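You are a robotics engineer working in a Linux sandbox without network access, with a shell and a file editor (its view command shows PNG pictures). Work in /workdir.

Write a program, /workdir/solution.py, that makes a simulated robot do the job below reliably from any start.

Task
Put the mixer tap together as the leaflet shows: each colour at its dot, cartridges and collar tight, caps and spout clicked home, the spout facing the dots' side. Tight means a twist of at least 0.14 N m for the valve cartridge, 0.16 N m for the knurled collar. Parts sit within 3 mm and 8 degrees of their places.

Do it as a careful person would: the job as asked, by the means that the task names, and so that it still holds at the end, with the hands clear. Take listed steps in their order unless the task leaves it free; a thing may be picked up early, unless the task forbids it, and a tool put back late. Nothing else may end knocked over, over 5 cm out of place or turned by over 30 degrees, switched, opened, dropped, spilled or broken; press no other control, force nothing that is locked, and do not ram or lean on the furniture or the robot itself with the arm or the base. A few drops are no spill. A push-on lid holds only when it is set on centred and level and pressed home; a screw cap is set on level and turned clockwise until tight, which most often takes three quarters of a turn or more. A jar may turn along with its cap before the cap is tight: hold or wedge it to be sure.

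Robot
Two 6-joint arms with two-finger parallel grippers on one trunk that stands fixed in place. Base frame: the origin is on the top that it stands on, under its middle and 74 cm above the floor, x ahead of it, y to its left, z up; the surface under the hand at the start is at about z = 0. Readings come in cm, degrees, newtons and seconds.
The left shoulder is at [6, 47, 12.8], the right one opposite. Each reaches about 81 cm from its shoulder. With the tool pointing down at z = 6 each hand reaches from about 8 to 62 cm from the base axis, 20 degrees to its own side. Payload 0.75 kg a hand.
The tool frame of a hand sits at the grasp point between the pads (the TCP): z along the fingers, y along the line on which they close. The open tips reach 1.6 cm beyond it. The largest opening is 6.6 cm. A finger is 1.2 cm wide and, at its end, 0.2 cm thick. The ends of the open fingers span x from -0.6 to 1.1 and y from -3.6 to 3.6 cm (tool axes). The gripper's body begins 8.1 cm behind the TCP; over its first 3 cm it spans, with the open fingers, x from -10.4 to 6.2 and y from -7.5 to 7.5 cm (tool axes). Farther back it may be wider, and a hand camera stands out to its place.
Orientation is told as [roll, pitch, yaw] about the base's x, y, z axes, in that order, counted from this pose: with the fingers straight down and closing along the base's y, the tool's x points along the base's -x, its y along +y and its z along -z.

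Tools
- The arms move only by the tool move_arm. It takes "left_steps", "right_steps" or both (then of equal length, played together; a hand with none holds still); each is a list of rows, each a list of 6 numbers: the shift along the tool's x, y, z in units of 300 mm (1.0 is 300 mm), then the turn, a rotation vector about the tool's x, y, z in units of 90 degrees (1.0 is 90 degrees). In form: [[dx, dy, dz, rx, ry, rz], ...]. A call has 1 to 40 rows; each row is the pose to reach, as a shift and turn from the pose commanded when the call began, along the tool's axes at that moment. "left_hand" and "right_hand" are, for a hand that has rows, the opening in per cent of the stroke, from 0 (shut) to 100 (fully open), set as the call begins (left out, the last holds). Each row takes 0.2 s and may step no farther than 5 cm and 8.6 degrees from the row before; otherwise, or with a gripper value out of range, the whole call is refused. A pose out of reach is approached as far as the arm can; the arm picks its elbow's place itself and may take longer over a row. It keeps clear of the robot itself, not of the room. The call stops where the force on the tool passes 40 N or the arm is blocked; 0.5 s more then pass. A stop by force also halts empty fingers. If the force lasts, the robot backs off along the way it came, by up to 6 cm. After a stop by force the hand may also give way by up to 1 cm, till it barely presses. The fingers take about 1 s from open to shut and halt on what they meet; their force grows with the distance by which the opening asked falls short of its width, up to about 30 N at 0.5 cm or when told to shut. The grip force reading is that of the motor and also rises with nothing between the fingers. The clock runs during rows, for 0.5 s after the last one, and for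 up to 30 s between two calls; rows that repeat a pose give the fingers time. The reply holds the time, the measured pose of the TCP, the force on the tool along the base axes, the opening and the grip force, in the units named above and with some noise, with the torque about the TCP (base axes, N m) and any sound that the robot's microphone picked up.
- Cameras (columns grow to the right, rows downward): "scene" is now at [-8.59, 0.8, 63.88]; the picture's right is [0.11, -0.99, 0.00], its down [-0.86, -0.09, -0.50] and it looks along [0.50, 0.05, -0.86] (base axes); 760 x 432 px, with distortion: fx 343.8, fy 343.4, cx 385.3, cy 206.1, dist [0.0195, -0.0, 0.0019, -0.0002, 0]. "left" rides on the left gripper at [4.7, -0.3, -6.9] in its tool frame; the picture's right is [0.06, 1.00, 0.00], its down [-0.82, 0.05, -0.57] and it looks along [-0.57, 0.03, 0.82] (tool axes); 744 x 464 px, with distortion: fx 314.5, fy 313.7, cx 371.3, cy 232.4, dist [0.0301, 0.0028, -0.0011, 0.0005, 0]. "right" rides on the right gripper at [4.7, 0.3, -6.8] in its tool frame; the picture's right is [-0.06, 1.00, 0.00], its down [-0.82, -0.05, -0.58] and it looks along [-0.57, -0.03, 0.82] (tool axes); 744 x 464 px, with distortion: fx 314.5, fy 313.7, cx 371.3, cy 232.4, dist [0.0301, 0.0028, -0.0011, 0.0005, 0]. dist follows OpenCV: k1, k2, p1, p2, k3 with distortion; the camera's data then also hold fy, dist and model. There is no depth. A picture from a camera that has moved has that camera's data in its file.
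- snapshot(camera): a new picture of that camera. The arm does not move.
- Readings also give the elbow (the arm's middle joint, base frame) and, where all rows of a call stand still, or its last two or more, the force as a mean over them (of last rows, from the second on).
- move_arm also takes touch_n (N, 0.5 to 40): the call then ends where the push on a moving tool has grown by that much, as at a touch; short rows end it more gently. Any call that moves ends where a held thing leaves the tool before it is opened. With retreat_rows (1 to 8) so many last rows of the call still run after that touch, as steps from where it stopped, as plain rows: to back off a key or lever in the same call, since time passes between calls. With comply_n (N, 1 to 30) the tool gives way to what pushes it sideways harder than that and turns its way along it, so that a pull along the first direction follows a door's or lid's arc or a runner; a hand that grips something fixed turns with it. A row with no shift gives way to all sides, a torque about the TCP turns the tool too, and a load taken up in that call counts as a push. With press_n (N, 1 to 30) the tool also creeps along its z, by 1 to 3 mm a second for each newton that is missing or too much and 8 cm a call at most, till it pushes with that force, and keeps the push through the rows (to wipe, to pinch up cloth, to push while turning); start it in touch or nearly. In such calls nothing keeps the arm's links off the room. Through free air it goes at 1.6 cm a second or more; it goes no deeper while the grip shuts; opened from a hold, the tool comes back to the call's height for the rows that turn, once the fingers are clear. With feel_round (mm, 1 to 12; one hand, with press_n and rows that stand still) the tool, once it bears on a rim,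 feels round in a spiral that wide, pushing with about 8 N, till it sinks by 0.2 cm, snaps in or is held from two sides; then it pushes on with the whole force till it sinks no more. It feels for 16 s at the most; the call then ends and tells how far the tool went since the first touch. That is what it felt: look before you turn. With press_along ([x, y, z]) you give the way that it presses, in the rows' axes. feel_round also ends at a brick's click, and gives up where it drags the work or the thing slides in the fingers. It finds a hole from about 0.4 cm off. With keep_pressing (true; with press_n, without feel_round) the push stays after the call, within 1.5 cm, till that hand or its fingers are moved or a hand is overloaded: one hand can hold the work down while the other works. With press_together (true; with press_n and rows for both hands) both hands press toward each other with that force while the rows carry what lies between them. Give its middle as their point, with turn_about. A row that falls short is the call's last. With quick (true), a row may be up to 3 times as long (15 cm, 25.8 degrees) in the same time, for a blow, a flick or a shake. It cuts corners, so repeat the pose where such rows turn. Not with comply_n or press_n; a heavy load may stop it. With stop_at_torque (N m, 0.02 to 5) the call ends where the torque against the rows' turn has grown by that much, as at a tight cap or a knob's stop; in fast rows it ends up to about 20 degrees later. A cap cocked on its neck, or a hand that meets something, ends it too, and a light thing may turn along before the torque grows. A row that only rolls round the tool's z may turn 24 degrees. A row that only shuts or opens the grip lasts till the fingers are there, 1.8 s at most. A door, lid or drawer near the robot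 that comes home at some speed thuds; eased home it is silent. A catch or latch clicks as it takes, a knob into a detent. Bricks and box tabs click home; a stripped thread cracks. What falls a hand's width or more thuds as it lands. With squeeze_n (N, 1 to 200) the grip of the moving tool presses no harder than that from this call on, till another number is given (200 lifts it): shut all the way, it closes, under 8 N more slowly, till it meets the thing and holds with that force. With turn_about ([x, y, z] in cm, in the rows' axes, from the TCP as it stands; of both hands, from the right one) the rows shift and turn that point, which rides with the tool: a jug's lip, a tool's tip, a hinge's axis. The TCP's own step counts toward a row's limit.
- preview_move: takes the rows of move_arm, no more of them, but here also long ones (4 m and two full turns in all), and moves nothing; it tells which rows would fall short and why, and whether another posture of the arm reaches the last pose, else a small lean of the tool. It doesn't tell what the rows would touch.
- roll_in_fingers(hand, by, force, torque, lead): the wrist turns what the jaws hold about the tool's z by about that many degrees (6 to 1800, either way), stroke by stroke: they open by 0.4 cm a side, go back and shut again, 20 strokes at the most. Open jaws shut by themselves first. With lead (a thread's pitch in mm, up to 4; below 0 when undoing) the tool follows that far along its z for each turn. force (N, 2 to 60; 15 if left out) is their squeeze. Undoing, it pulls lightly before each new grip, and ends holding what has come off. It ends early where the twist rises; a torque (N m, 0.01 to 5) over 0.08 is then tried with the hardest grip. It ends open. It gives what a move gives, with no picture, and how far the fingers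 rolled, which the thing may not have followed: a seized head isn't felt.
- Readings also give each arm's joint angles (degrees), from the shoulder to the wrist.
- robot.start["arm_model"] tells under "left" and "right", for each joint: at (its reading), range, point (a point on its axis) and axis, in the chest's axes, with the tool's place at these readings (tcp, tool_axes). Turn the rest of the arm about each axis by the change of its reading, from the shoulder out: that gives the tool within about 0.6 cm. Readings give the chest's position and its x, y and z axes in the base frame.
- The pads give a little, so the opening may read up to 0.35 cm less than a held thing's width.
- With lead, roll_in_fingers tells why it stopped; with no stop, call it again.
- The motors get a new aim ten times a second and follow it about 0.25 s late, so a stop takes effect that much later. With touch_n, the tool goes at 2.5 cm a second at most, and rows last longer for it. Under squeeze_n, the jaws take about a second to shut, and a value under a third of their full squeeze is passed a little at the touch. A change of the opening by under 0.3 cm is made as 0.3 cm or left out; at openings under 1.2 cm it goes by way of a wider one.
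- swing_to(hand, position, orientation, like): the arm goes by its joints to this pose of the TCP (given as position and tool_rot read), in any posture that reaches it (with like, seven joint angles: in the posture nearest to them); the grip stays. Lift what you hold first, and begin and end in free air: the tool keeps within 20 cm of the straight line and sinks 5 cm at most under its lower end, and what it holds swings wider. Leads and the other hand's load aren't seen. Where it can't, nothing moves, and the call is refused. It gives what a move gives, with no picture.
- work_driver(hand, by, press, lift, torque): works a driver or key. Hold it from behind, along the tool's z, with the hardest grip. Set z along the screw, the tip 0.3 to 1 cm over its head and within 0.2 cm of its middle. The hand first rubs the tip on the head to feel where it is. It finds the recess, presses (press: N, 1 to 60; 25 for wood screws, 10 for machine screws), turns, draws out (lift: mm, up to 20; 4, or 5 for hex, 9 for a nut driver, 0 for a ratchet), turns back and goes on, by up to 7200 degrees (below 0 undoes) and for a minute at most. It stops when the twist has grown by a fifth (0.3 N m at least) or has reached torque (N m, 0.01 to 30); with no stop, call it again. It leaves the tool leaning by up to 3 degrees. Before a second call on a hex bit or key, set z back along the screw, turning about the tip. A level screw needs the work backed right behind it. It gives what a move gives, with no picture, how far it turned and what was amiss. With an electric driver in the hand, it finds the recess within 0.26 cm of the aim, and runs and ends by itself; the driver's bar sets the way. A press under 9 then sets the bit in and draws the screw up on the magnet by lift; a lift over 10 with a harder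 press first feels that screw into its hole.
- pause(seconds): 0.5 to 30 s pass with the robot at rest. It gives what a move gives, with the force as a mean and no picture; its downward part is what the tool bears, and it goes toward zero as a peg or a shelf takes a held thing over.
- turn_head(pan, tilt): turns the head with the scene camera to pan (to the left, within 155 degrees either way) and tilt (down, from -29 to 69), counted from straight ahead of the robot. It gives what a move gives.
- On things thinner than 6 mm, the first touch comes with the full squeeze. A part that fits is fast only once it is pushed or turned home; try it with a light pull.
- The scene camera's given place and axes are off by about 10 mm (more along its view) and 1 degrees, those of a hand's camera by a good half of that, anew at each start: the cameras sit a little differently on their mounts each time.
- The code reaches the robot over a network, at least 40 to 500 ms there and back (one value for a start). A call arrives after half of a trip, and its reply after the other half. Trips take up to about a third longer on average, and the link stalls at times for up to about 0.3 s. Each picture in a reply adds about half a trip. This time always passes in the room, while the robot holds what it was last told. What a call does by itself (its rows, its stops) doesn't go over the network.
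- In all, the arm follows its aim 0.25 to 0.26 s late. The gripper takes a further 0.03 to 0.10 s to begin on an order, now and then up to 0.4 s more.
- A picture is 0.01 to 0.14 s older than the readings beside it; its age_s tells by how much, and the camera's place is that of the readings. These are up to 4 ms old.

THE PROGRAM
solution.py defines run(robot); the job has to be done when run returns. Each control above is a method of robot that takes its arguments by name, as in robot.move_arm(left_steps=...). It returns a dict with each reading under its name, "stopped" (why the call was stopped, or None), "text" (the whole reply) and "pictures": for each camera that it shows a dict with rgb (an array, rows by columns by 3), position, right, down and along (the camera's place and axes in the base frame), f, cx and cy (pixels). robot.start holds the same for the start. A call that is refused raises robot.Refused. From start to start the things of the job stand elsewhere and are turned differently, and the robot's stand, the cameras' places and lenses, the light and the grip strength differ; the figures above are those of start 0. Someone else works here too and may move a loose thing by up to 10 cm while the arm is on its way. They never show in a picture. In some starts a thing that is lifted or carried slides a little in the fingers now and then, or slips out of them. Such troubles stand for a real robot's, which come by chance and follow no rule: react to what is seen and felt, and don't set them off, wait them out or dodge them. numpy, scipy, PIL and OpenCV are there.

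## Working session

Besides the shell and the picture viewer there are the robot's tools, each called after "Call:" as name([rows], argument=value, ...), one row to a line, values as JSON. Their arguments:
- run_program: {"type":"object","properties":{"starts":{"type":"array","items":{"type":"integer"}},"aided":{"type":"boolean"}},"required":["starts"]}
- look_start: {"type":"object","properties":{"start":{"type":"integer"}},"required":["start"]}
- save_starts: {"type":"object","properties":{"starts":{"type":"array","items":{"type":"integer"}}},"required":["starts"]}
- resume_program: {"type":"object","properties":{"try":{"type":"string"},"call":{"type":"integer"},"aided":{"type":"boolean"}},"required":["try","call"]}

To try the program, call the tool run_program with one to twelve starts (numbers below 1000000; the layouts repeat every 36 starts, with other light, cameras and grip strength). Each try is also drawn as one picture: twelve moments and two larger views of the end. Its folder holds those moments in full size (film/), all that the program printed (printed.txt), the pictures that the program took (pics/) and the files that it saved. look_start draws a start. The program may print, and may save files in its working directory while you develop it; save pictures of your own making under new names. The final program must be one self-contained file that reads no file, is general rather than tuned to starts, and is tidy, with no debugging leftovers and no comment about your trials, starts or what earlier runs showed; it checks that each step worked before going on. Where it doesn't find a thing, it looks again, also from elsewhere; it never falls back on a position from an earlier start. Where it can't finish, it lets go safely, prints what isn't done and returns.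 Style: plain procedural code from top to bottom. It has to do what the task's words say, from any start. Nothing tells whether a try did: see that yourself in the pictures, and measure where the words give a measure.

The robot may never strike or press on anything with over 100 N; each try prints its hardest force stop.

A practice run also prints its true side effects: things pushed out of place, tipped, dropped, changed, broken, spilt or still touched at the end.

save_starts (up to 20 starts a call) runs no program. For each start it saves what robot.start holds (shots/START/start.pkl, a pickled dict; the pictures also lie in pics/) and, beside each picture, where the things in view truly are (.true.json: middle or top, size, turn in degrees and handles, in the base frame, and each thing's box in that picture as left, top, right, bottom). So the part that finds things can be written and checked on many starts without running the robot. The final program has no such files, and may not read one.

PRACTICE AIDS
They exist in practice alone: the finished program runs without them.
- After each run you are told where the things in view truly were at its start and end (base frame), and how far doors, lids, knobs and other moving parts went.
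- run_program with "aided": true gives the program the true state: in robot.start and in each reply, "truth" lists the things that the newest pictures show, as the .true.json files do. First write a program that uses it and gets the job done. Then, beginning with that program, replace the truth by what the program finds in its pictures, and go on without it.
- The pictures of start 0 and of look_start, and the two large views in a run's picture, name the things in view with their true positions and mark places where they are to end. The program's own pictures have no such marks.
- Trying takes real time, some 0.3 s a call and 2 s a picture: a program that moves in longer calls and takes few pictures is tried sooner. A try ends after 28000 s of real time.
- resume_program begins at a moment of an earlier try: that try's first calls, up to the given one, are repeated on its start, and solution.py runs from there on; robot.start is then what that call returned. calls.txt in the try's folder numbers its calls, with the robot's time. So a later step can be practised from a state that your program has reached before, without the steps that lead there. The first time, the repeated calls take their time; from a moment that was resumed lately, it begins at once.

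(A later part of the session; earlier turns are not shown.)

```bash
cd /workdir; cat src/b_calib.py src/c_shapes.py
```

```text
# ---------------------------------------------------------------- cameras

FOCAL = 314
FINGER_EDGES = np.array([[[0.87, 0.155, 1.67], [1.52, 1.62, -1.6]],
                         [[0.87, -0.01, 1.67], [-0.12, -0.015, 1.66]],
                         [[-0.12, -0.015, 1.66], [-1.32, 0.32, -1.6]]])


def stated_pose(picture):
    U, _, V = np.linalg.svd(np.array([picture['right'], picture['down'], picture['along']]).T)
    return frame(U @ V, picture['position'])


def look(robot, hand):
    """A picture by a hand's camera, together with its lens and the place that it was taken from."""
    arm, picture = ARM[hand], robot.snapshot(camera=hand)['pictures'][hand]
    arm['q'] = inverse(hand, stated_pose(picture) @ np.linalg.inv(arm['stated mount']))
    return {'hand': hand, 'q': arm['q'], 'width': arm['width'], 'T': flange(hand, arm['q']) @ arm['mount'],
            'rgb': np.ascontiguousarray(picture['rgb']), 'focal': np.array([picture['f'], picture.get('fy', picture['f'])]),
            'centre': np.array([picture['cx'], picture['cy']]), 'dist': np.array(picture.get('dist', [0] * 5), float)}


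def project(view, points, T=None):
    T = view['T'] if T is None else T
    P = (points - T[:3, 3]) @ T[:3, :3]
    u = np.clip(P[..., :2] / np.maximum(P[..., 2:], 0.1), -3, 3)
    k1, k2, p1, p2 = view['dist'][:4]
    r = (u ** 2).sum(-1, keepdims=True)
    u = u * (1 + k1 * r + k2 * r * r + 2 * (u * [p2, p1]).sum(-1, keepdims=True)) + r * [p2, p1]
    return u * view['focal'] + view['centre']


def undistort(view, pixels):
    K = np.c_[np.r_[np.diag(view['focal']), [[0, 0]]], np.r_[view['centre'], 1]]
    return cv2.undistortPoints(np.array(pixels, float).reshape(-1, 1, 2), K, view['dist']).reshape(-1, 2)


def sample(image, pixels):
    flat = pixels.reshape(-1, 2)
    grid = np.zeros((len(flat) // 256 + 1, 256, 2), np.float32)
    grid.reshape(-1, 2)[:len(flat)] = flat
    values = cv2.remap(image, grid, None, cv2.INTER_NEAREST if image.dtype == np.uint8 else cv2.INTER_LINEAR)
    return values.reshape((-1,) + image.shape[2:])[:len(flat)].reshape(pixels.shape[:-1] + image.shape[2:])


def finger_edges(width, shares):
    """Points on the edges of both fingers that a hand camera sees in outline: finger, edge, point, xyz."""
    points = FINGER_EDGES[:, None, 0] + np.array(shares)[:, None] * (FINGER_EDGES[:, None, 1] - FINGER_EDGES[:, None, 0])
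    return np.array([(points + [0, width / 2, 0]) * [1, side, 1] for side in (-1, 1)])


def clear_pixels(view, margin=4):
    """1 where the picture shows something other than the camera's own fingers."""
    mask = np.ones(view['rgb'].shape[:2], np.uint8)
    for outer, _, inner in project(view, finger_edges(view['width'], [0, 1]), ARM[view['hand']]['mount']):
        beyond = [edge[0] + 1500 * (edge[1] - edge[0]) / length(edge[1] - edge[0]) for edge in (inner, outer)]
        cv2.fillPoly(mask, [np.array([outer[0], inner[0]] + beyond, np.int32)], 0)
    return cv2.erode(mask, np.ones((2 * margin + 1, 2 * margin + 1), np.uint8))


def sight_fingers(hand, views):
    """Find how the camera sits on the hand from the outline of the open fingers."""
    view, stated = views[0], ARM[hand]['stated mount']
    mean = np.mean([np.log(v['rgb'].mean(2) + 20) for v in views], 0).astype(np.float32)
    shares = np.linspace(0.1, 0.9, 14)
    points = finger_edges(FULL_OPENING, shares)
    along = project(view, finger_edges(FULL_OPENING, shares + 0.01), stated) - project(view, points, stated)
    outward = along[..., ::-1] * [1, -1] / length(along)[..., None] * np.outer([1, -1], [-1, 1, 1])[..., None, None]
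    points, outward = points.reshape(-1, 3), outward.reshape(-1, 2)
    shifts = np.stack(np.meshgrid(*[np.arange(-1.6, 1.61, 0.1)] * 2, np.arange(-3.6, 3.61, 0.3)), -1).reshape(-1, 3)
    shifts = shifts @ stated[:3, :3].T
    pixels = project(view, points - shifts[:, None], stated)
    soft = cv2.GaussianBlur(mean, (0, 0), 3)
    contrast = np.minimum(sample(soft, pixels - 5 * outward), sample(soft, pixels + 5 * outward)) > 0
    contrast = contrast * np.clip(sample(soft, pixels + 5 * outward) - sample(soft, pixels - 5 * outward), -1, 1)
    x = np.r_[shifts[contrast.sum(1).argmax()], 0, 0, 0]
    soft = np.exp(cv2.GaussianBlur(mean, (0, 0), 1))
    for reach in (12, 6, 3):
        pixels, steps = project(view, points, stated_with(hand, x)), np.arange(-reach, reach + 0.01, 0.1)
        rise = cv2.GaussianBlur(np.gradient(sample(soft, pixels[:, None] + steps[:, None] * outward[:, None]), axis=1), (0, 0), 5, sigmaY=0.01)
        edge = pixels + steps[rise.argmax(1), None] * outward

        def misfit(x, edge=edge):
            return ((project(view, points, stated_with(hand, x)) - edge) * outward).sum(1)
        x = least_squares(lambda x: np.r_[misfit(x), x / [3, 3, 3, 1, 1, 1]], x, loss='cauchy', f_scale=reach / 6).x
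    good = np.abs(misfit(x)) < 0.8
    ARM[hand].update({'errors': np.r_[np.zeros(12), x], 'mount': stated_with(hand, x), 'finger misfit': lambda x: misfit(x)[good]})


def stated_with(hand, x):
    stated = ARM[hand]['stated mount']
    return frame(twist(x)[:3, :3] @ stated[:3, :3], stated[:3, 3] + x[:3])


def match_features(views):
    """Features seen in three views or more: a row for each sighting, with view, feature and direction."""
    sift, spots, looks = cv2.SIFT_create(1800, contrastThreshold=0.008, edgeThreshold=8, enable_precise_upscale=True), [], []
    for view in views:
        keys, words = sift.detectAndCompute(cv2.cvtColor(view['rgb'], cv2.COLOR_RGB2GRAY), clear_pixels(view, 9))
        spots.append(undistort(view, [key.pt for key in keys]))
        looks.append(np.sqrt(words / np.maximum(words.sum(1, keepdims=True), 1)))
    first, links = np.cumsum([0] + [len(s) for s in spots]), []
    for i in range(len(views)):
        for j in range(i):
            alike = looks[i] @ looks[j].T
            a, b = np.arange(len(alike)), alike.argmax(1)
            best, mutual = alike[a, b], alike.max(0)[b]
            alike[a, b] = 0
            keep = (best >= mutual) & (1 - best < 0.52 * (1 - alike.max(1)))
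            a, b = a[keep], b[keep]
            if len(a) >= 15:
                fits = cv2.findEssentialMat(spots[i][a], spots[j][b], np.eye(3), cv2.RANSAC, 0.999, 1 / FOCAL, 300)[1]
                if fits is not None and fits.sum() >= 15:
                    links.append(np.c_[first[i] + a, first[j] + b][fits[:, 0] > 0])
    links = np.concatenate(links)
    feature = connected_components(coo_matrix((np.ones(len(links)), links.T), (first[-1],) * 2), directed=False)[1]
    seen_in = np.repeat(np.arange(len(views)), np.diff(first))
    sightings = np.bincount(feature)
    distinct = np.bincount(np.unique(np.c_[feature, seen_in], axis=0)[:, 0])
    keep = ((sightings >= 3) & (sightings == distinct))[feature]
    return np.c_[seen_in, feature, np.concatenate(spots)][keep]


def camera_poses(views, x):
    """Where the views were taken, given the errors x: for each arm those of its base, its joints and its camera."""
    poses, q = np.zeros((len(views), 4, 4)), np.array([view['q'] for view in views])
    for hand, part in zip(SIDE, x.reshape(2, 18)):
        ARM[hand].update(errors=part, base=frame(p=shoulder(hand)) @ twist(part[:6]) @ frame(p=-shoulder(hand)),
                         offset=part[6:12], mount=stated_with(hand, part[12:]))
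        own = [view['hand'] == hand for view in views]
        poses[own] = flange(hand, q[own]) @ ARM[hand]['mount']
    return poses


def adjust(views, sightings, heights):
    """Bundle adjustment of both arms' errors. Some features lie at known heights.
    Returns the places of the features that were found well."""
    seen_in, directions = sightings[:, 0].astype(int), sightings[:, 2:]
    names, feature = np.unique(sightings[:, 1], return_inverse=True)
    known, level = np.isin(names, list(heights)), np.array([heights.get(name, 0.0) for name in names])
    spread = np.tile([.3, .3, .5, .5, .5, .5, .01, 1, 1, 3, 2, 4, 3, 3, 3, .7, .7, .7], 2)

    def prior(x):
        return np.r_[x / spread, ARM['left']['finger misfit'](x[12:18]) / 0.4, ARM['right']['finger misfit'](x[30:]) / 0.4]
    x = np.r_[ARM['left']['errors'], ARM['right']['errors']]
    T, points = camera_poses(views, x)[seen_in], np.zeros((len(names), 3))
    rays = np.einsum('nij,nj->ni', T[:, :3, :3], np.c_[directions, np.ones(len(T))])
    points[feature] = T[:, :3, 3] + rays * (T[:, 2, 3] / np.maximum(-rays[:, 2], 0.2))[:, None]
    gather = coo_matrix((np.ones(len(T)), (feature, np.arange(len(T))))).tocsr()
    for step in range(36):
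        scale, nudges = max(30 * 0.8 ** step, 0.5), x + np.eye(len(x)) * 1e-4
        moved = np.array([camera_poses(views, nudge) for nudge in nudges])
        T = camera_poses(views, x)
        turns = Rotation.from_matrix((moved[..., :3, :3] @ np.swapaxes(T[:, :3, :3], 1, 2)).reshape(-1, 3, 3)).as_rotvec()
        motion = np.concatenate([moved[..., :3, 3] - T[:, :3, 3], turns.reshape(len(x), -1, 3)], -1).transpose(1, 2, 0) / 1e-4
        R, sight = T[seen_in, :3, :3], points[feature] - T[seen_in, :3, 3]
        P = np.einsum('nji,nj->ni', R, sight)
        depth = np.maximum(P[:, 2:], 3)
        miss = FOCAL * (P[:, :2] / depth - directions)
        weight = 2.5 / np.sqrt(1 + (length(miss) / (scale + known[feature])) ** 2)
        by_point = np.concatenate([np.broadcast_to(np.eye(2), (len(P), 2, 2)), -(P[:, :2] / depth)[..., None]], 2)
        by_point = by_point * (FOCAL * weight / depth[:, 0])[:, None, None] @ np.swapaxes(R, 1, 2)
        by_x = np.concatenate([-by_point, np.cross(by_point, sight[:, None])], 2) @ motion[seen_in]
        miss = miss * weight[:, None]
        V, W, g = [(gather @ (np.swapaxes(by_point, 1, 2) @ M).reshape(len(P), -1)).reshape(len(names), 3, -1)
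                   for M in (by_point, by_x, miss[..., None])]
        above = points[:, 2] - level
        firmness = known * 100 / (scale ** 2 + (3 * above) ** 2)
        V[:, 2, 2] += firmness
        g[:, 2, 0] += firmness * above
        V = np.linalg.inv(V + 0.02 * np.eye(3))
        A = np.r_[by_x.reshape(-1, len(x)), (np.array([prior(nudge) for nudge in nudges]) - prior(x)).T / 1e-4]
        Y, W = (V @ W).reshape(-1, len(x)), W.reshape(-1, len(x))
        change = np.linalg.solve(A.T @ A - W.T @ Y, Y.T @ g.ravel() - A.T @ np.r_[miss.ravel(), prior(x)])
        points -= np.clip((V @ g)[..., 0] + (Y @ change).reshape(-1, 3), -8, 8)
        x = x + change
    for view, T in zip(views, camera_poses(views, x)):
        view['T'] = T
    DEBUG.update(x=x, error=length(miss) / weight, seen_in=seen_in, known=known[feature], points=points, above=above[known])  # DEBUG
    return points[(gather @ (length(miss) / weight > 1.5) == 0) & (np.trace(V, axis1=1, axis2=2) < 0.5)]


# ---------------------------------------------------------------- the things, as sets of round solids

def solid(start, end, radius, colour='chrome', hole=0.0, taper=None, rims=True):
    """A cylinder or cone between two points; plain numbers are heights on the z axis."""
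    start, end = [np.array(p, float) if np.ndim(p) else p * UP for p in (start, end)]
    axis = (end - start) / length(end - start)
    across = np.cross([0.36, 0.48, 0.8], axis)
    across /= length(across)
    return {'T': frame(np.c_[across, np.cross(axis, across), axis], start), 'height': length(end - start),
            'radii': (radius, taper or radius), 'hole': hole, 'colour': colour, 'rims': rims}


def moved(shape, T):
    return [dict(s, T=T @ s['T']) for s in shape]


def arch(degrees):
    return np.array([ARCH_RADIUS * (1 - np.cos(np.radians(degrees))), 0, ARCH_HEIGHT + ARCH_RADIUS * np.sin(np.radians(degrees))])


ARCH_RADIUS, ARCH_HEIGHT, BOSS_SPACING = 4.3, 10.2, 7.5
SHAPES = {
    'seat seal': [solid(0, 0.8, 0.9, 'black', 0.42)],
    'base ring': [solid(0, 0.8, 2.3, 'black', 1.6)],
    'shroud': [solid(0, 3.0, 2.0, hole=1.6), solid(3.0, 3.4, 2.0, hole=0.5, taper=1.6)],
    'handle': [solid(0, 1.6, 1.1, hole=0.52)] + [
        solid(UP + a * d, UP + b * d, r, rims=False) for d in turn(2, np.arange(4) * 90)[..., 0]
        for a, b, r in ((1.1, 2.0, 0.35), (2.05, 2.75, 0.52))],
    'strainer': [solid(0, 0.8, 1.25, 'green')],
    'bush': [solid(0, 1.4, 1.25, 'white', 0.95)],
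    'spout seal': [solid(0, 0.8, 1.25, 'orange', 0.97)],
    'collar': [solid(0, 1.2, 2.2, hole=1.85), solid(1.2, 1.8, 2.2, hole=0.98, taper=2.12)],
    'spout': [solid(2.6, 3.5, 1.3), solid(3.5, ARCH_HEIGHT, 0.9, rims=False),
              solid(arch(180), arch(180) - 2.7 * UP, 0.95, rims=False)]
    + [solid(arch(a), arch(a + 20), 0.9, rims=False) for a in range(0, 180, 20)],
    'spigot': [solid(0.25, 2.6, 0.9, 'brass'), solid(2.6, 3.5, 1.3)],
    'bosses': [solid(4.4, 7.4, 1.77, 'brass', 1.37)] + [
        solid([0, y, 4.4], [0, y, 6.4], 1.46, 'brass', 1.04) for y in (-BOSS_SPACING, BOSS_SPACING)],
}
for tint in ('red', 'blue'):
    SHAPES[tint + ' cap'] = [solid(0, 0.8, 0.9, tint), solid(0.8, 1.2, 0.9, tint, taper=0.7)]
    SHAPES[tint + ' cartridge'] = [solid(0, 1.2, 0.9, 'brass'), solid(1.2, 2.4, 1.35, 'brass'),
                                   solid(2.4, 3.0, 1.2, tint), solid(3.0, 5.8, 0.4, 'brass')]


# ---------------------------------------------------------------- finding shapes in pictures

# Mean and spread of log(red / green), log(green / blue) and log brightness, as compared with the table.
COLOURS = {
    'wood': [[0.10, 0.16, 0.0], [0.08, 0.15, 0.3]], 'dark': [[0.15, 0.12, -0.8], [0.12, 0.17, 0.35]],
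    'black': [[-0.08, -0.08, -0.7], [0.1, 0.12, 0.55]], 'white': [[-0.06, -0.08, 0.35], [0.08, 0.1, 0.3]],
    'green': [[-0.75, 0.45, -0.3], [0.2, 0.2, 0.6]], 'orange': [[0.42, 0.54, -0.1], [0.12, 0.17, 0.35]],
    'brass': [[0.22, 0.95, -0.4], [0.13, 0.3, 0.45]], 'red': [[0.85, 0.1, -0.45], [0.3, 0.18, 0.55]],
    'blue': [[-0.52, -0.68, -0.25], [0.22, 0.2, 0.5]],
}
LABEL = {name: k + 1 for k, name in enumerate(COLOURS)}


def prepare(view):
    """Add to a view the direction of its edges and its colours as compared with the table's."""
    if 'edges' in view:
        return view
    view['clear'] = clear_pixels(view)
    log = np.log(cv2.GaussianBlur(view['rgb'].astype(np.float32), (0, 0), 0.8) + 10)
    gx, gy = cv2.Sobel(log, -1, 1, 0) / 8, cv2.Sobel(log, -1, 0, 1) / 8
    xx, yy, xy = (gx * gx).mean(2), (gy * gy).mean(2), (gx * gy).mean(2)
    edges = np.dstack([xx - yy, 2 * xy]) * (view['clear'] / (xx + yy + 0.045 ** 2))[..., None]
    view['edges'] = np.round(edges * 127).astype(np.int16)
    colours = np.dstack([log[..., 0] - log[..., 1], log[..., 1] - log[..., 2], log.mean(2)])
    small, weight = colours[2::4, 2::4], view['clear'][2::4, 2::4]
    weight = weight * np.exp(-((small[..., :2] - [0.26, 0.36]) ** 2 / [0.15 ** 2, 0.2 ** 2]).sum(2)).astype(np.float32) + np.float32(1e-9)
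    table = cv2.GaussianBlur(small * weight[..., None], (0, 0), 15) / cv2.GaussianBlur(weight, (0, 0), 15)[..., None]
    colours -= cv2.resize(table, colours.shape[1::-1]) * np.float32([0.5, 0.5, 1])
    misfit = [(((colours - mean) / spread) ** 2) @ np.float32([0.5] * 3) + np.log(spread).sum()
              for mean, spread in np.float32(list(COLOURS.values()))]
    view['colours'] = (np.argmin(misfit, 0) + 1).astype(np.uint8) * view['clear']
    return view


def hidden(points, eye, shape):
    """Which points some solid of the shape hides from the eye."""
    T = np.array([s['T'] for s in shape])
    p = (points - T[:, None, :3, 3]) @ T[:, :3, :3]
    d = ((eye - points) / length(eye - points)[:, None]) @ T[:, :3, :3] + 1e-9
    height, outer, hole = np.array([[s['height'], min(s['radii']), s['hole']] for s in shape]).T[..., None]
    ends = np.sort([-p[..., 2] / d[..., 2], (height - p[..., 2]) / d[..., 2]], 0)
    a, b, c = (d[..., :2] ** 2).sum(2), (p * d)[..., :2].sum(2), (p[..., :2] ** 2).sum(2)
    inside = []
    for radius in (outer - 0.03, hole + 0.03 * (hole > 0)):
        half = np.sqrt(np.maximum(b * b - a * (c - radius ** 2), 0))
        inside.append(np.maximum(np.minimum((half - b) / a, ends[1]) - np.maximum((-half - b) / a, np.maximum(ends[0], 0)), 0))
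    return (inside[0] - inside[1] > 0.06).any(0)


def outline(shape, eye, spacing, others=()):
    """What the eye sees of a shape: edge points with their directions, and surface points with their colours."""
    edges, skin, colours = [], [], []
    for s in shape:
        (r0, r1), height, hole = s['radii'], s['height'], s['hole']
        angles = np.linspace(0, 2 * np.pi, max(int(6.3 * r0 / spacing), 8), endpoint=False)
        out, onward = [np.c_[np.cos(a), np.sin(a), 0 * a] for a in (angles, angles + np.pi / 2)]
        e = (eye - s['T'][:3, 3]) @ s['T'][:3, :3]
        found = []
        if s['rims']:
            found = [[r * out + z * UP, onward] for r, z in ((r0, 0), (r1, height))[r0 != r1:]]
            found += [[hole * out + height * (e[2] > 0) * UP, onward]] * (hole > 0)
        share = (np.arange(int(height / spacing + 0.5))[:, None] + 0.5) / max(int(height / spacing + 0.5), 1)
        if r0 == r1 and length(e[:2]) > 1.2 * r0:
            for a in np.arctan2(e[1], e[0]) + np.array([-1, 1]) * np.arccos(r0 / length(e[:2])):
                found.append([[r0 * np.cos(a), r0 * np.sin(a), 0] + share * height * UP, 0 * share + UP])
        edges += [np.stack([carry(s['T'], p), d @ s['T'][:3, :3].T], 1) for p, d in found]
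        if s['colour'] != 'chrome':
            top = out[::2] * (r1 + hole) / 2 + height * (e[2] > 0) * UP
            side = out[out @ e > 0.35 * length(e)] * (r0 + r1) / 2 + height / 2 * UP
            skin.append(carry(s['T'], np.r_[top[:len(top) * int(abs(e[2]) > 0.3 * length(e))], side]))
            colours += [LABEL[s['colour']]] * len(skin[-1])
    edges, skin = np.concatenate(edges), np.concatenate(skin + [np.zeros((0, 3))])
    seen = ~hidden(np.r_[edges[:, 0], skin], eye, list(shape) + list(others))
    return edges[seen[:len(edges)]], skin[seen[len(edges):]], np.array(colours)[seen[len(edges):]]


def likeness(shape, poses, views, others=(), spacing=0.3):
    """How well the views show the shape at each of some nearby poses, by edges and colours: 0 to 1."""
    middle, sums, weights = poses[len(poses) // 2], np.zeros((2, len(poses))), np.zeros((2, 1))
    back = np.linalg.inv(middle)
    for view in views:
        edges, skin, colours = outline(shape, carry(back, view['T'][None, :3, 3])[0], spacing, moved(others, back))
        at = project(view, carry(middle, np.r_[edges[:, 0], skin]))
        clear = sample(prepare(view)['clear'], at) > 0
        along = project(view, carry(middle, edges[:, 0] + 0.01 * edges[:, 1])) - at[:len(edges)]
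        angle = 2 * np.arctan2(along[:, 1], along[:, 0])
        pixels = project(view, carry(poses, np.r_[edges[:, 0], skin]))
        across = -np.c_[np.cos(angle), np.sin(angle)] * clear[:len(edges), None] / 127
        sums[0] += (sample(view['edges'], pixels[:, :len(edges)]) * across).sum((1, 2))
        sums[1] += (sample(view['colours'], pixels[:, len(edges):]) == colours) @ (1.0 * clear[len(edges):])
        weights[:, 0] += clear[:len(edges)].sum(), clear[len(edges):].sum()
    edges, colours = (sums + [[0], [1]]) / (weights + [[8], [1]])
    return edges * (0.3 + 0.7 * colours)


def fit(shape, pose, views, spans, step, others=(), rounds=3):
    """Search round a pose for the best likeness. Each span is a shift and a turn about the pose's origin, either way."""
    spans = np.array(spans, float)
    size = max(length(s['T'][:3, 3]) + s['radii'][0] for s in shape)
    reach = length(spans[:, :3]) + np.radians(length(spans[:, 3:])) * size
    for _ in range(rounds):
        counts = np.ceil(reach / step - 1e-6).astype(int)
        grid = np.stack(np.meshgrid(*[np.linspace(-1, 1, 2 * n + 1) for n in counts], indexing='ij'), -1).reshape(-1, len(spans)) @ spans
        poses = frame(Rotation.from_rotvec(grid[:, 3:], degrees=True).as_matrix() @ pose[:3, :3], pose[:3, 3] + grid[:, :3])
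        scores = likeness(shape, poses, views, others, np.clip(3 * step, 0.15, 0.5))
        pose, spans, reach, step = poses[scores.argmax()], spans / counts[:, None] * 0.8, reach / counts * 0.8, step * 0.4
    return pose, scores.max()


def sliding(cm, degrees=0):
    """Spans for a thing that slides, and perhaps turns, on a level surface."""
    return [[cm, 0, 0, 0, 0, 0], [0, cm, 0, 0, 0, 0]] + [[0, 0, 0, 0, 0, degrees]] * (degrees > 0)


def best_views(views, point, count):
    """The views that show the surroundings of a point largest."""
    around = point + 1.2 * turn(2, np.arange(4) * 90)[..., 0]
    views = [v for v in views if sample(prepare(v)['clear'], project(v, around)).all() and v['T'][2, 3] > point[2] + 3]
    return sorted(views, key=lambda v: length(v['T'][:3, 3] - point) ** 2 / (v['T'][2, 3] - point[2]))[:count]


def plan_view(views, grid):
    """For level points: how much the views show there of edges (0) and of each colour (its label)."""
    total, weights = np.zeros(grid.shape[:2] + (len(LABEL) + 1,)), 1e-9
    for view in views:
        pixels, sight = project(prepare(view), grid), view['T'][:3, 3] - grid
        labels = sample(view['colours'], pixels)
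        weight = (labels > 0) * np.maximum(sight[..., 2] / length(sight) - 0.4, 0) / length(sight)
        shares = 1.0 * (labels[..., None] == np.arange(len(LABEL) + 1))
        shares[..., 0] = length(sample(view['edges'], pixels) / 127)
        total, weights = total + shares * weight[..., None], weights + weight
    return total / weights[..., None]
```

```bash
cd /workdir; cat src/d_find.py src/e_move.py src/f_job.py dev.py t2.py exp/dbg.py
```

```text
# ---------------------------------------------------------------- finding the things on the table

CELL = 0.3
TABLE = np.stack(np.meshgrid(np.arange(-6, 70, CELL), np.arange(-56, 70, CELL), [0.0], indexing='ij'), -1)[:, :, 0]
BOARD = np.array([[-5.1, -12, 0], [4.2, 12, 2.4]])
TYPICAL_LIKENESS = {'strainer': 0.7, 'spout seal': 0.65, 'red cartridge': 0.35, 'blue cartridge': 0.35, 'red cap': 0.6,
                    'blue cap': 0.6, 'base ring': 0.5, 'seat seal': 0.65, 'collar': 0.58, 'handle': 0.42, 'shroud': 0.53,
                    'bush': 0.65, 'spout': 0.4}
WORLD = {}


def blurred(image, cm):
    return cv2.GaussianBlur(image, (0, 0), cm / CELL)


def peaks(evidence, count, apart):
    """The places on the table with the most evidence."""
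    evidence, least, spots = evidence.copy(), 0.02 * evidence.max(), []
    while len(spots) < count and evidence.max() > least:
        spots.append(TABLE.reshape(-1, 3)[evidence.argmax()])
        evidence[length(TABLE - spots[-1]) < apart] = 0
    return spots


def evidence_for(name, plan):
    """Where the plan view has a patch of edges and of the colours that suit a thing."""
    size, evidence = 0.8 * max(s['radii'][0] for s in SHAPES[name]), 1
    for label in {LABEL.get(s['colour'], 0) for s in SHAPES[name]} | {0}:
        evidence = evidence * np.maximum(blurred(plan[..., label], size) - blurred(plan[..., label], size + 2), 0)
    return evidence


def yawed(angles):
    return frame(turn(2, np.array(angles, float)))


def resting_poses(name):
    """The ways in which a thing may be lying about, with its middle over the origin."""
    if 'cartridge' in name:
        return np.r_[yawed(range(0, 360, 15)) @ frame(turn(1, 90), [-2.9, 0, 1.35]), yawed([0])]
    return yawed({'handle': range(0, 90, 10), 'spout': range(0, 360, 10), 'bosses': range(-90, 90, 6)}.get(name, [0]))


def recognise(name, spot, views, reach=1.0):
    """The likeliest pose of a thing near a spot, and its likeness."""
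    shape, near, rests = SHAPES[name], best_views(views, spot, 4), resting_poses(name)
    core = [s for s in shape if length(s['T'][:2, 3]) + length(s['T'][:2, 2]) < 0.01]
    if name in ('handle', 'spout'):
        pose, score = fit(core, frame(p=spot), near, sliding(reach), 0.2, rounds=1)
        spot, reach = pose[:3, 3], 0.2
        if score < 0.15:
            return pose, 0
    pose = max((fit(shape, shifted(rest, spot), near, sliding(reach), 0.2, rounds=1) for rest in rests), key=lambda f: f[1])[0]
    return fit(shape, pose, near, sliding(0.3, 6 * (len(rests) > 1)), 0.12)


def middle_of(name, pose):
    return carry(pose, np.mean([s['T'][:3, 3] + s['T'][:3, 2] * s['height'] / 2 for s in SHAPES[name]], 0)[None])[0]


def sight_landmarks(views, things, reach):
    """Sightings of the things' middles, each measured in one view alone, and their heights."""
    sightings, heights = [], {}
    for name, pose in things:
        landmark, rows = -1 - len(heights), []
        for view in best_views(views, pose[:3, 3], 10):
            own, score = fit(SHAPES[name], pose, [view], sliding(reach), 0.15)
            seen = (middle_of(name, own) - view['T'][:3, 3]) @ view['T'][:3, :3]
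            if score > 0.4:
                rows.append([view['number'], landmark, *(seen[:2] / seen[2])])
        if len(rows) >= 2:
            sightings, heights[landmark] = sightings + rows, middle_of(name, pose)[2]
    return np.array(sightings).reshape(-1, 4), heights


def find_leaflet(points):
    """The leaflet's frame (x along its foot from its middle, y up its face) and half its width, from the features on it."""
    points = points[points[:, 2] > 1]
    trios = points[np.random.default_rng(0).integers(len(points), size=(400, 3))]
    normals = np.cross(trios[:, 1] - trios[:, 0], trios[:, 2] - trios[:, 0])
    flat = np.abs(((points - trios[:, :1]) * normals[:, None]).sum(2)) < 0.4 * length(normals)[:, None]
    points = points[flat[flat.sum(1).argmax()]]
    normal = np.linalg.svd(points - points.mean(0))[2][2]
    normal *= np.sign(normal[2])
    foot = np.cross(UP, normal) / length(normal[:2])
    slope = np.cross(normal, foot)
    ends = np.percentile((points - points.mean(0)) @ foot, [1.5, 98.5])
    origin = points.mean(0) + foot * ends.mean() - slope * points[:, 2].mean() / slope[2]
    WORLD['leaflet'] = frame(np.c_[foot, slope, normal], origin), np.ptp(ends) / 2 + 3.5


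def within(T, low, high):
    """The cells of the table within a rectangle that lies along the x axis of T."""
    offset = (TABLE - T[:3, 3]) @ turn(2, heading_of(T))[:, :2]
    return ((offset > low) & (offset < high)).all(-1)


def open_table():
    """The cells of the table where loose things can lie."""
    T, half = WORLD['leaflet']
    cells = ~within(T, [2 - half, 0], [half - 2, 40]) & (length(TABLE) > 6)
    for hand in SIDE:
        cells &= ~within(frame(p=shoulder(hand)), [-20, -8], [0, 30]) if hand == 'left' else ~within(frame(p=shoulder(hand)), [-20, -30], [0, 8])
        cells &= length((TABLE - shoulder(hand))[..., :2]) > 11.5
    return cells & ~within(WORLD['tap'], *BOARD[:, :2]) if 'tap' in WORLD else cells


def find_tap(views):
    """The tap's frame, with the dots toward -x, and the side of each colour."""
    brass = blurred(plan_view(views, TABLE + 5.5 * UP)[..., LABEL['brass']] * open_table(), 1.2)
    tap, score = max((recognise('bosses', spot, views, 1.6) for spot in peaks(brass, 7, 4)), key=lambda f: f[1])
    for pose in tap @ yawed([0, 180]):
        dots = carry(pose, np.array([[[-4 + dx, y, 2.4] for dx in (-0.4, 0, 0.4)] for y in (-BOSS_SPACING, BOSS_SPACING)]))
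        shares = plan_view(views, dots).mean(1)[:, [LABEL['red'], LABEL['blue']]]
        red = int(shares[1, 0] + shares[0, 1] > shares[0, 0] + shares[1, 1])
        if score > 0.15 and min(shares[red, 0], shares[1 - red, 1]) > 0.15:
            WORLD.update(tap=pose, bosses={'red': (2 * red - 1) * BOSS_SPACING, 'blue': (1 - 2 * red) * BOSS_SPACING, 'middle': 0})
    DEBUG['tap'] = score, shares  # DEBUG


def footprint(name, pose, margin):
    """The cells of the table under and round a thing."""
    cells = np.zeros(TABLE.shape[:2], bool)
    for s in moved(SHAPES[name], pose):
        for point in carry(s['T'], np.linspace(0, s['height'], 3)[:, None] * UP):
            cells |= length((TABLE - point)[..., :2]) < s['radii'][0] + margin
    return cells


def find_things(views, names, known=(), area=True):
    """Search the table for things of these names, apart from the known ones. Returns those that were found."""
    plan, cells = plan_view(views, TABLE + UP), open_table() & area
    found, tries = list(known), []
    for thing in known:
        cells &= ~footprint(thing['name'], thing['pose'], 0.3)
    for name in dict.fromkeys(names):
        plain = all(s['colour'] in ('chrome', 'white', 'black') for s in SHAPES[name]) or name == 'spout'
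        spots = peaks(evidence_for(name, plan) * cells, 40 if plain else 6, 2)
        tries += [(*recognise(name, spot, views, 1.8), name) for spot in spots]
    DEBUG['tries'] = tries  # DEBUG
    for pose, score, name in sorted(tries, key=lambda t: -t[1] / TYPICAL_LIKENESS[t[2]]):
        wanted = sum(thing['name'] == name for thing in found[len(known):]) < names.count(name)
        apart = all(length((middle_of(name, pose) - middle_of(thing['name'], thing['pose']))[:2]) > 2.2 for thing in found)
        if wanted and apart and score > 0.45 * TYPICAL_LIKENESS[name]:
            found.append({'name': name, 'pose': pose})
    return found[len(known):]


# ---------------------------------------------------------------- moving

def read_tool(hand, reply):
    R = Rotation.from_euler('xyz', reply[hand + '_tool_rot'], degrees=True).as_matrix() @ DOWN
    return frame(R, reply[hand + '_position'])


def take_readings(hand, reply):
    arm = ARM[hand]
    arm['q'] = inverse(hand, read_tool(hand, reply))
    arm['width'] = reply[hand + '_gripper_width']
    arm['heard'] += ''.join(line for line in reply['text'].splitlines() if line.startswith('heard'))


def send(robot, hand, steps, **options):
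    """One call of move_arm. Returns whether it ran to its end."""
    reply = robot.move_arm(**{hand + '_steps': steps}, **options)
    take_readings(hand, reply)
    ARM[hand]['twist'] = -reply[hand + '_wrist_torque'][2]
    if reply['stopped'] or 'out of reach' in reply['text']:
        note('STOP', hand, [l for l in reply['text'].splitlines() if not l.startswith(('left_', 'right_', 'time', 'chest', 'head'))])  # DEBUG
        ARM[hand]['command'] = ARM[hand]['q'].copy()
        return False
    return True


def follow(robot, hand, path, learn=True, **options):
    """Run through joint angles, one a row. Each command leads its joint by the joint's sag and friction."""
    arm = ARM[hand]
    at, way, lead, commands = arm['q'].copy(), np.zeros(6), arm['command'] - arm['q'], [arm['command']]
    for q in list(path) + [path[-1]]:
        moves = np.abs(q - at) > 0.03
        way, at = np.where(moves, np.sign(q - at), way), np.where(moves, q, at)
        lead = np.where(way != 0, arm['sag'] + way * arm['friction'], lead)
        old, new = forward(hand, np.array([commands[-1], at + lead]))[0]
        rows = int(max(length(new[:3, 3] - old[:3, 3]) / 4.2, length(rotvec(new @ np.linalg.inv(old))) / 7.6)) + 1
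        commands += list(np.linspace(commands[-1], at + lead, rows + 1)[1:])
    poses = forward(hand, np.array(commands))[0]
    for first in range(0, len(poses) - 1, 40):
        steps = np.linalg.inv(poses[first]) @ poses[first + 1:first + 41]
        if not send(robot, hand, np.c_[steps[:, :3, 3] / 30, rotvec(steps) / 90].tolist(), **options):
            return False
    arm['command'] = commands[-1]
    if learn:
        error = np.clip(at - arm['q'], -0.7, 0.7) * (way != 0)
        arm['sag'] += 0.7 * error
        arm['friction'] = np.clip(arm['friction'] + 0.12 * error * way, 0.05, 1.2)
    return True


def straight(hand, start, goal, step):
    """Joint angles along the straight way between two fingertip frames."""
    move = np.r_[goal[:3, 3] - start[:3, 3], rotvec(goal @ np.linalg.inv(start))]
    share = np.linspace(0, 1, int(max(length(move[:3]) / step, length(move[3:]) / 6)) + 2)[1:, None]
    R = Rotation.from_rotvec(share * move[3:], degrees=True).as_matrix() @ start[:3, :3]
    return joints_for(hand, frame(R, start[:3, 3] + share * move[:3]))


def sweep(start, goal):
    return np.linspace(start, goal, int(np.abs(goal - start).max() / 6) + 2)[1:]


def slide(robot, hand, goal, step=0.6, **options):
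    """Move straight. The shoulder sticks and slips, so the forearm's roll takes over its smallest moves."""
    path = straight(hand, tips(hand), goal, step)
    spared = path[:, 0] - ARM[hand]['q'][0]
    if np.abs(spared).max() < 0.25:
        shoulder_way, roll_way = tips(hand, path[-1] + 0.01 * np.eye(6)[[0, 3]])[:, :3, 3] - goal[:3, 3]
        path[:, 0] -= spared
        path[:, 3] += spared * (shoulder_way @ roll_way) / (roll_way @ roll_way)
    return follow(robot, hand, path, **options)


def jaws(robot, hand, width, squeeze=200):
    return send(robot, hand, [[0] * 6], squeeze_n=squeeze, **{hand + '_hand': 100 * min(width / FULL_OPENING, 1)})


def aloft(hand, reach, bearing, height, heading, pitch):
    """Joint angles for a pose that is told from the shoulder, alike for both arms."""
    place = shoulder(hand) * [1, 1, 0] + reach * turn(2, SIDE[hand] * bearing)[:, 0] + height * UP
    return joints_for(hand, tip_frame(place, SIDE[hand] * (bearing + heading), pitch))


# ---------------------------------------------------------------- the job

PARKED = (24, 8, 22, 0, 0)
LOOKOUTS = [PARKED, (33, 20, 20, -30, 15), (44, 15, 23, 0, -5), (42, 40, 22, 10, -10), (44, 60, 21, -10, 0),
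            (38, 68, 20, -40, -10), (38, 55, 20, -100, -10), (32, 30, 20, -120, 0), (30, 45, 21, -50, 25),
            (28, 40, 20, 50, -25), (36, 64, 20, 65, 10), (27, 62, 20, 150, 0), (36, 10, 20, 150, -10)]


def begin(robot):
    for hand in SIDE:
        mount = np.linalg.inv(read_tool(hand, robot.start)) @ stated_pose(robot.start['pictures'][hand])
        ARM[hand] = {'base': np.eye(4), 'offset': np.zeros(6), 'tips': frame(p=[0.38, 0, 1.6]), 'heard': '',
                     'stated mount': mount, 'mount': mount, 'sag': np.array([0, -0.5, -0.3, 0, -0.1, 0]),
                     'friction': np.array([0.2, 0.55, 0.43, 0.2, 0.25, 0.2])}
        take_readings(hand, robot.start)
        ARM[hand]['command'] = ARM[hand]['q'].copy()
        follow(robot, hand, sweep(ARM[hand]['q'], aloft(hand, *PARKED)))


def survey(robot):
    """Pictures of the whole table by both hands, from above everything that stands on it."""
    views = []
    for hand in SIDE:
        for lookout in LOOKOUTS:
            follow(robot, hand, sweep(ARM[hand]['q'], aloft(hand, *lookout)))
            views.append(look(robot, hand))
        follow(robot, hand, sweep(ARM[hand]['q'], aloft(hand, *PARKED)))
    return views
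import pickle,sys,time,glob
for f in sorted(glob.glob('/workdir/src/[a-y]_*.py')): exec(compile(open(f).read(),f,'exec'))
from tools_mont import mont
np.set_printoptions(precision=2,suppress=True,linewidth=220)
DEBUG={}
def setup(start):
    for h in SIDE:
        T=read_tool(h,start); M=np.linalg.inv(T)@stated_pose(start['pictures'][h])
        ARM[h]={'base':np.eye(4),'offset':np.zeros(6),'tips':frame(p=[.38,0,1.6]),'stated mount':M,'mount':M,'width':6.6}
def load(s,tags='p'):
    D=pickle.load(open(f'runs/025_start{s}/log.pkl','rb')); setup(D['start'])
    return D,[view_of(l['cam'],l['pic']) for l in D['log'] if l['tag'] in tags]
NAMES=['seat seal','base ring','shroud','handle']*2+['strainer','bush','spout seal','red cartridge','red cap','blue cartridge','blue cap','collar']
def true_pose(n,t):
    c=np.array(t['centre'])
    if 'cart' in n and t['tilt']>45: return frame(turn(2,t['yaw'])@turn(1,90),np.r_[c[:2],1.35]-2.9*turn(2,t['yaw'])[:,0])
    return frame(turn(2,t['yaw']),[c[0],c[1],0])
def draw(view,shape,pose,others=(),size=None,zoom=200,col=(0,255,0),txt=''):
    e,sk,_=outline(moved(shape,pose),view['T'][:3,3],.15,others); px=project(view,e[:,0]); c=(px.min(0)+px.max(0))/2; h=size or np.ptp(px,axis=0).max()*.62+3; k=zoom/2/h
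    im=cv2.warpAffine(view['rgb'][:,:,::-1],np.array([[k,0,zoom/2-k*c[0]],[0,k,zoom/2-k*c[1]]]),(zoom,zoom),flags=cv2.INTER_CUBIC)
    for p in (px-c)*k+zoom/2: cv2.circle(im,(int(p[0]*16),int(p[1]*16)),10,col,-1,cv2.LINE_AA,4)
    cv2.putText(im,txt,(2,12),0,.4,(0,255,255)); return im
def seeing(views,p,n=6):
    V=[v for v in views if sample(prepare(v)['clear'],project(v,p+np.array([[1.5,0,0],[-1.5,0,0],[0,1.5,0],[0,-1.5,0]]))).all()]
    return sorted(V,key=lambda v:length(v['T'][:3,3]-p)**2/(v['T'][2,3]-p[2]))[:n]
XY=[[1,0,0,0,0,0],[0,1,0,0,0,0]]
def note(*a): print(*a)
def load31(s):
    D=pickle.load(open(f'runs/031_start{s}/survey.pkl','rb')); ARM.clear(); ARM.update(D['arm'])
    for v in D['views']: v['rgb']=cv2.imdecode(v['rgb'],1); v['hand']=v['camera']
    return D['views'],D['truth']
S31=[1,2,3,4,5,6,7,8,9,15]
def pack(V): return [dict({k:x for k,x in v.items() if k not in('edges','colours','clear')},rgb=cv2.imencode('.png',v['rgb'])[1]) for v in V]
def unpack(V): return [dict(v,rgb=cv2.imdecode(v['rgb'],1)) for v in V]
def loadk(s,tag='k'):
    D=pickle.load(open(f'tmp/{tag}{s}.pkl','rb')); ARM.clear(); ARM.update(D['arm']); D['views']=unpack(D['views']); return D

def armstate(): return {h:{k:x for k,x in ARM[h].items() if k!='finger misfit'} for h in ARM}
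def refingers(V):
    for h in SIDE:
        keep=dict(ARM[h]); sight_fingers(h,[v for v in V if v['hand']==h and v['width']>6.4][:13]); keep['finger misfit']=ARM[h]['finger misfit']; ARM[h]=keep
from dev import *
for s in S31[int(sys.argv[1])::2]:
    D=loadk(s,'l'); V=D['views']; WORLD.clear(); WORLD.update(pickle.load(open(f'tmp/w{s}.pkl','rb'))['world']); t1=time.time()
    F=find_things(V,NAMES+['spout']); T=DEBUG['tries']; out=[]
    allc=np.array([t['centre'][:2] for t in D['truth'][:16]])
    for n in dict.fromkeys(NAMES+['spout']):
        C=np.array([t['centre'][:2] for m,t in zip(NAMES,D['truth']) if m==n]) if n!='spout' else WORLD['tap'][None,:2,3]+[10.5,-22.3]
        mid=lambda p:(middle_of(n,p) if n!='spout' else p[:3,3])[:2]
        d=lambda p:length(C-mid(p)).min()
        good=min([max([sc for p,sc,m in T if m==n and length(c-mid(p))<1.5]+[0]) for c in C]); bad=max([(sc,tuple(mid(p))) for p,sc,m in T if m==n and d(p)>=2.2]+[(0,(0,0))])
        rank=max([([k for k,(p,sc,m) in enumerate([t for t in T if t[2]==n]) if length(c-mid(p))<1.5]+[99])[0] for c in C])
        ok=sum(d(f['pose'])<1.5 for f in F if f['name']==n)==max(NAMES.count(n),1); e=length(allc-bad[1])
        if not ok or bad[0]>.7*good or rank>20: out.append('%s %.2f(#%d)/%.2f@%s%s'%(n[:2]+n[-3:],good,rank,bad[0],NAMES[e.argmin()][-4:] if e.min()<2.5 else (bad[1]-WORLD['tap'][:2,3]).round(),'' if ok else ' MISSED'))
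    print(s,'%.0fs'%(time.time()-t1),'; '.join(out))
    pickle.dump(dict(world=WORLD,things=F),open(f'tmp/w{s}.pkl','wb'))


import pickle  # DEBUG
np.set_printoptions(precision=2, suppress=True, linewidth=220)
DEBUG = {}
def note(*a):
    with open('notes.txt', 'a') as f: print(*a, file=f)
```

View /workdir/start0/pics/000_scene.png

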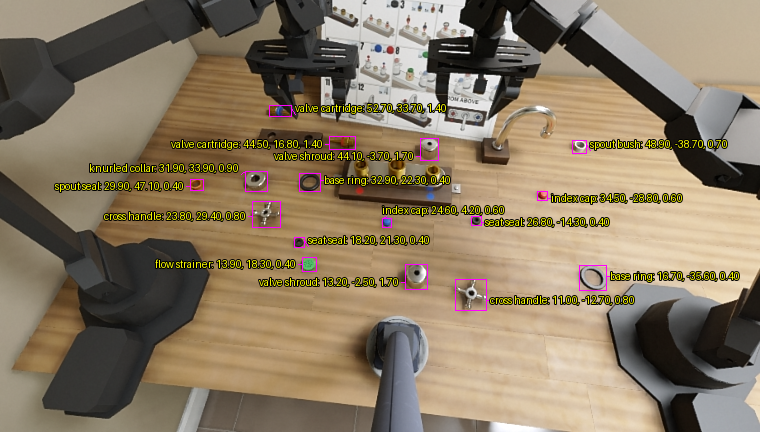

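```bash
cd /workdir; cat t3.py; cat t4.py; cat t1.py; ls runs | tail -30
```

```text
from dev import *
ims=[]
for s in (1,9,15,4):
    D=loadk(s,'l'); WORLD.update(pickle.load(open(f'tmp/w{s}.pkl','rb'))['world']); M=D['plan'].astype(np.float32); c=open_table()[...,None]*.7+.3
    pal=np.array([[0,0,0],[150,200,230],[40,60,110],[0,0,0],[255,255,255],[0,200,0],[0,140,255],[0,220,220],[0,0,255],[255,0,0]])
    ims+=[((M@pal)*c).astype(np.uint8)[::-1,::-1],(cv2.cvtColor((M[...,0]*400).clip(0,255).astype(np.uint8),8)*c).astype(np.uint8)[::-1,::-1]]
mont(ims,2,'tmp/m.png',1.4)
from dev import *
for s in (0,10,13,16):
    D=pickle.load(open(f'runs/025_start{s}/log.pkl','rb'))
    for m in D['mov']:
        if m['tag']=='big' and (m['c'][0]>72 or np.abs(m['c']-m['q']).max()>2.5): print(s,m['h'],m['c'].round(1),m['q'].round(1),m['F'])
    del D
d=pickle.load(open('shots/0/start.pkl','rb')); print(d['arm_model']['right'])
from dev import *
for s in S31[int(sys.argv[1])::2]:
    V,truth=load31(s); t=time.time()
    for h in SIDE: sight_fingers(h,[v for v in V if v['hand']==h])
    t1=time.time(); F=match_features(V); t2=time.time(); P=adjust(V,F,{})
    print(s,'%.1f %.1f %.1fs'%(t1-t,t2-t1,time.time()-t2),len(P),'med %.2f'%np.median(DEBUG['error']),end=' ')
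    pickle.dump(dict(arm=armstate(),views=pack(V),truth=truth,P=P,F=F),open(f'tmp/k{s}.pkl','wb'))
    sp=[]
    for n,t in zip(NAMES,truth):
        if n in('shroud','handle','collar') or 'cart' in n: continue
        T=true_pose(n,t); E=[]
        for v in best_views(V,T[:3,3],6):
            p,sc=fit(SHAPES[n],T,[v],sliding(2.5),.15)
            if sc>.3: E.append(p[:2,3]-T[:2,3])
        if len(E)>1: sp.append(length(E-np.median(E,0)).max())
    print('spread',np.array(sp))
015_start0
016_start0
017_start0
018_start0
019_start0
020_start0
021_start0
022_start0
023_start0
024_start0
025_start0
025_start10
025_start13
025_start16
026_start13
027_start13
028_start13
029_start0
030_start0
031_start1
031_start15
031_start2
031_start3
031_start4
031_start5
031_start6
031_start7
031_start8
031_start9
032_start4
```

```bash
cd /workdir; grep -l "stop_at_torque" exp/*.py; wc -l exp/x.py exp/m*.py | tail -20; for f in $(grep -l "stop_at_torque" exp/m*.py | tail -2); do echo "## $f"; cat $f; done; grep -n "def " exp/x.py
```

```text
   65 exp/x.py
   23 exp/m1.py
   18 exp/m10.py
   48 exp/m11.py
   17 exp/m12.py
   19 exp/m13.py
    5 exp/m14.py
   20 exp/m2.py
   18 exp/m3.py
   14 exp/m4.py
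    8 exp/m5.py
   16 exp/m6.py
   12 exp/m7.py
   32 exp/m8.py
   24 exp/m9.py
   15 exp/mv.py
  354 total
4:def init(robot,swing=True):
11:def swing(robot,h,T):
15:def jmove(robot,h,T,**kw):
19:def snap(robot,c,tag):
24:def tru(i): 
26:def save(): pickle.dump(LOG,open('log.pkl','wb'))
27:def rep(tag,h,r,goal=None):
29:def jaw(robot,h,w,rows=5,**kw):
31:def jac(h,q):
34:def pick(robot,h,T,opening,squeeze,tag,up=4):
41:def lying(c,yaw):
43:def place_frame(X,P,heading):
46:def odd(r): return [l for l in r['text'].split('\n') if not l.startswith(('left','right','time','chest','head','stops'))]
47:def put(robot,h,tag,src,gz,head,op,sq,dst,head2,top,z0,z1,name,pitch=0,fmax=7,rel=True):
59:def roll(robot,h,deg,**kw):
65:def sp(): return [(t['centre'],t['yaw'],t['tilt'],t['foot_top_z']) for t in ARM['truth'] if 'tap' in t['name']]
```

```bash
cd /workdir; for d in runs/01[1-9]_start0 runs/02[0-4]_start0; do echo $d $(wc -l < $d/printed.txt) $(grep -c -i "torque\|twist" $d/printed.txt) $(grep -c -i "snap" $d/printed.txt); done; ls shots | tr '\n' ' '
```

```text
runs/011_start0 165 10 0
runs/012_start0 30 0 0
runs/013_start0 56 0 0
runs/014_start0 32 0 0
runs/015_start0 31 0 0
runs/016_start0 435 32 1
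runs/017_start0 30 0 0
runs/018_start0 55 0 0
runs/019_start0 30 0 1
runs/020_start0 27 0 0
runs/021_start0 15 0 0
runs/022_start0 31 0 0
runs/023_start0 11 0 0
runs/024_start0 14 0 1
0 1 10 11 12 13 14 15 16 17 18 19 2 3 4 5 6 7 8 9 
```

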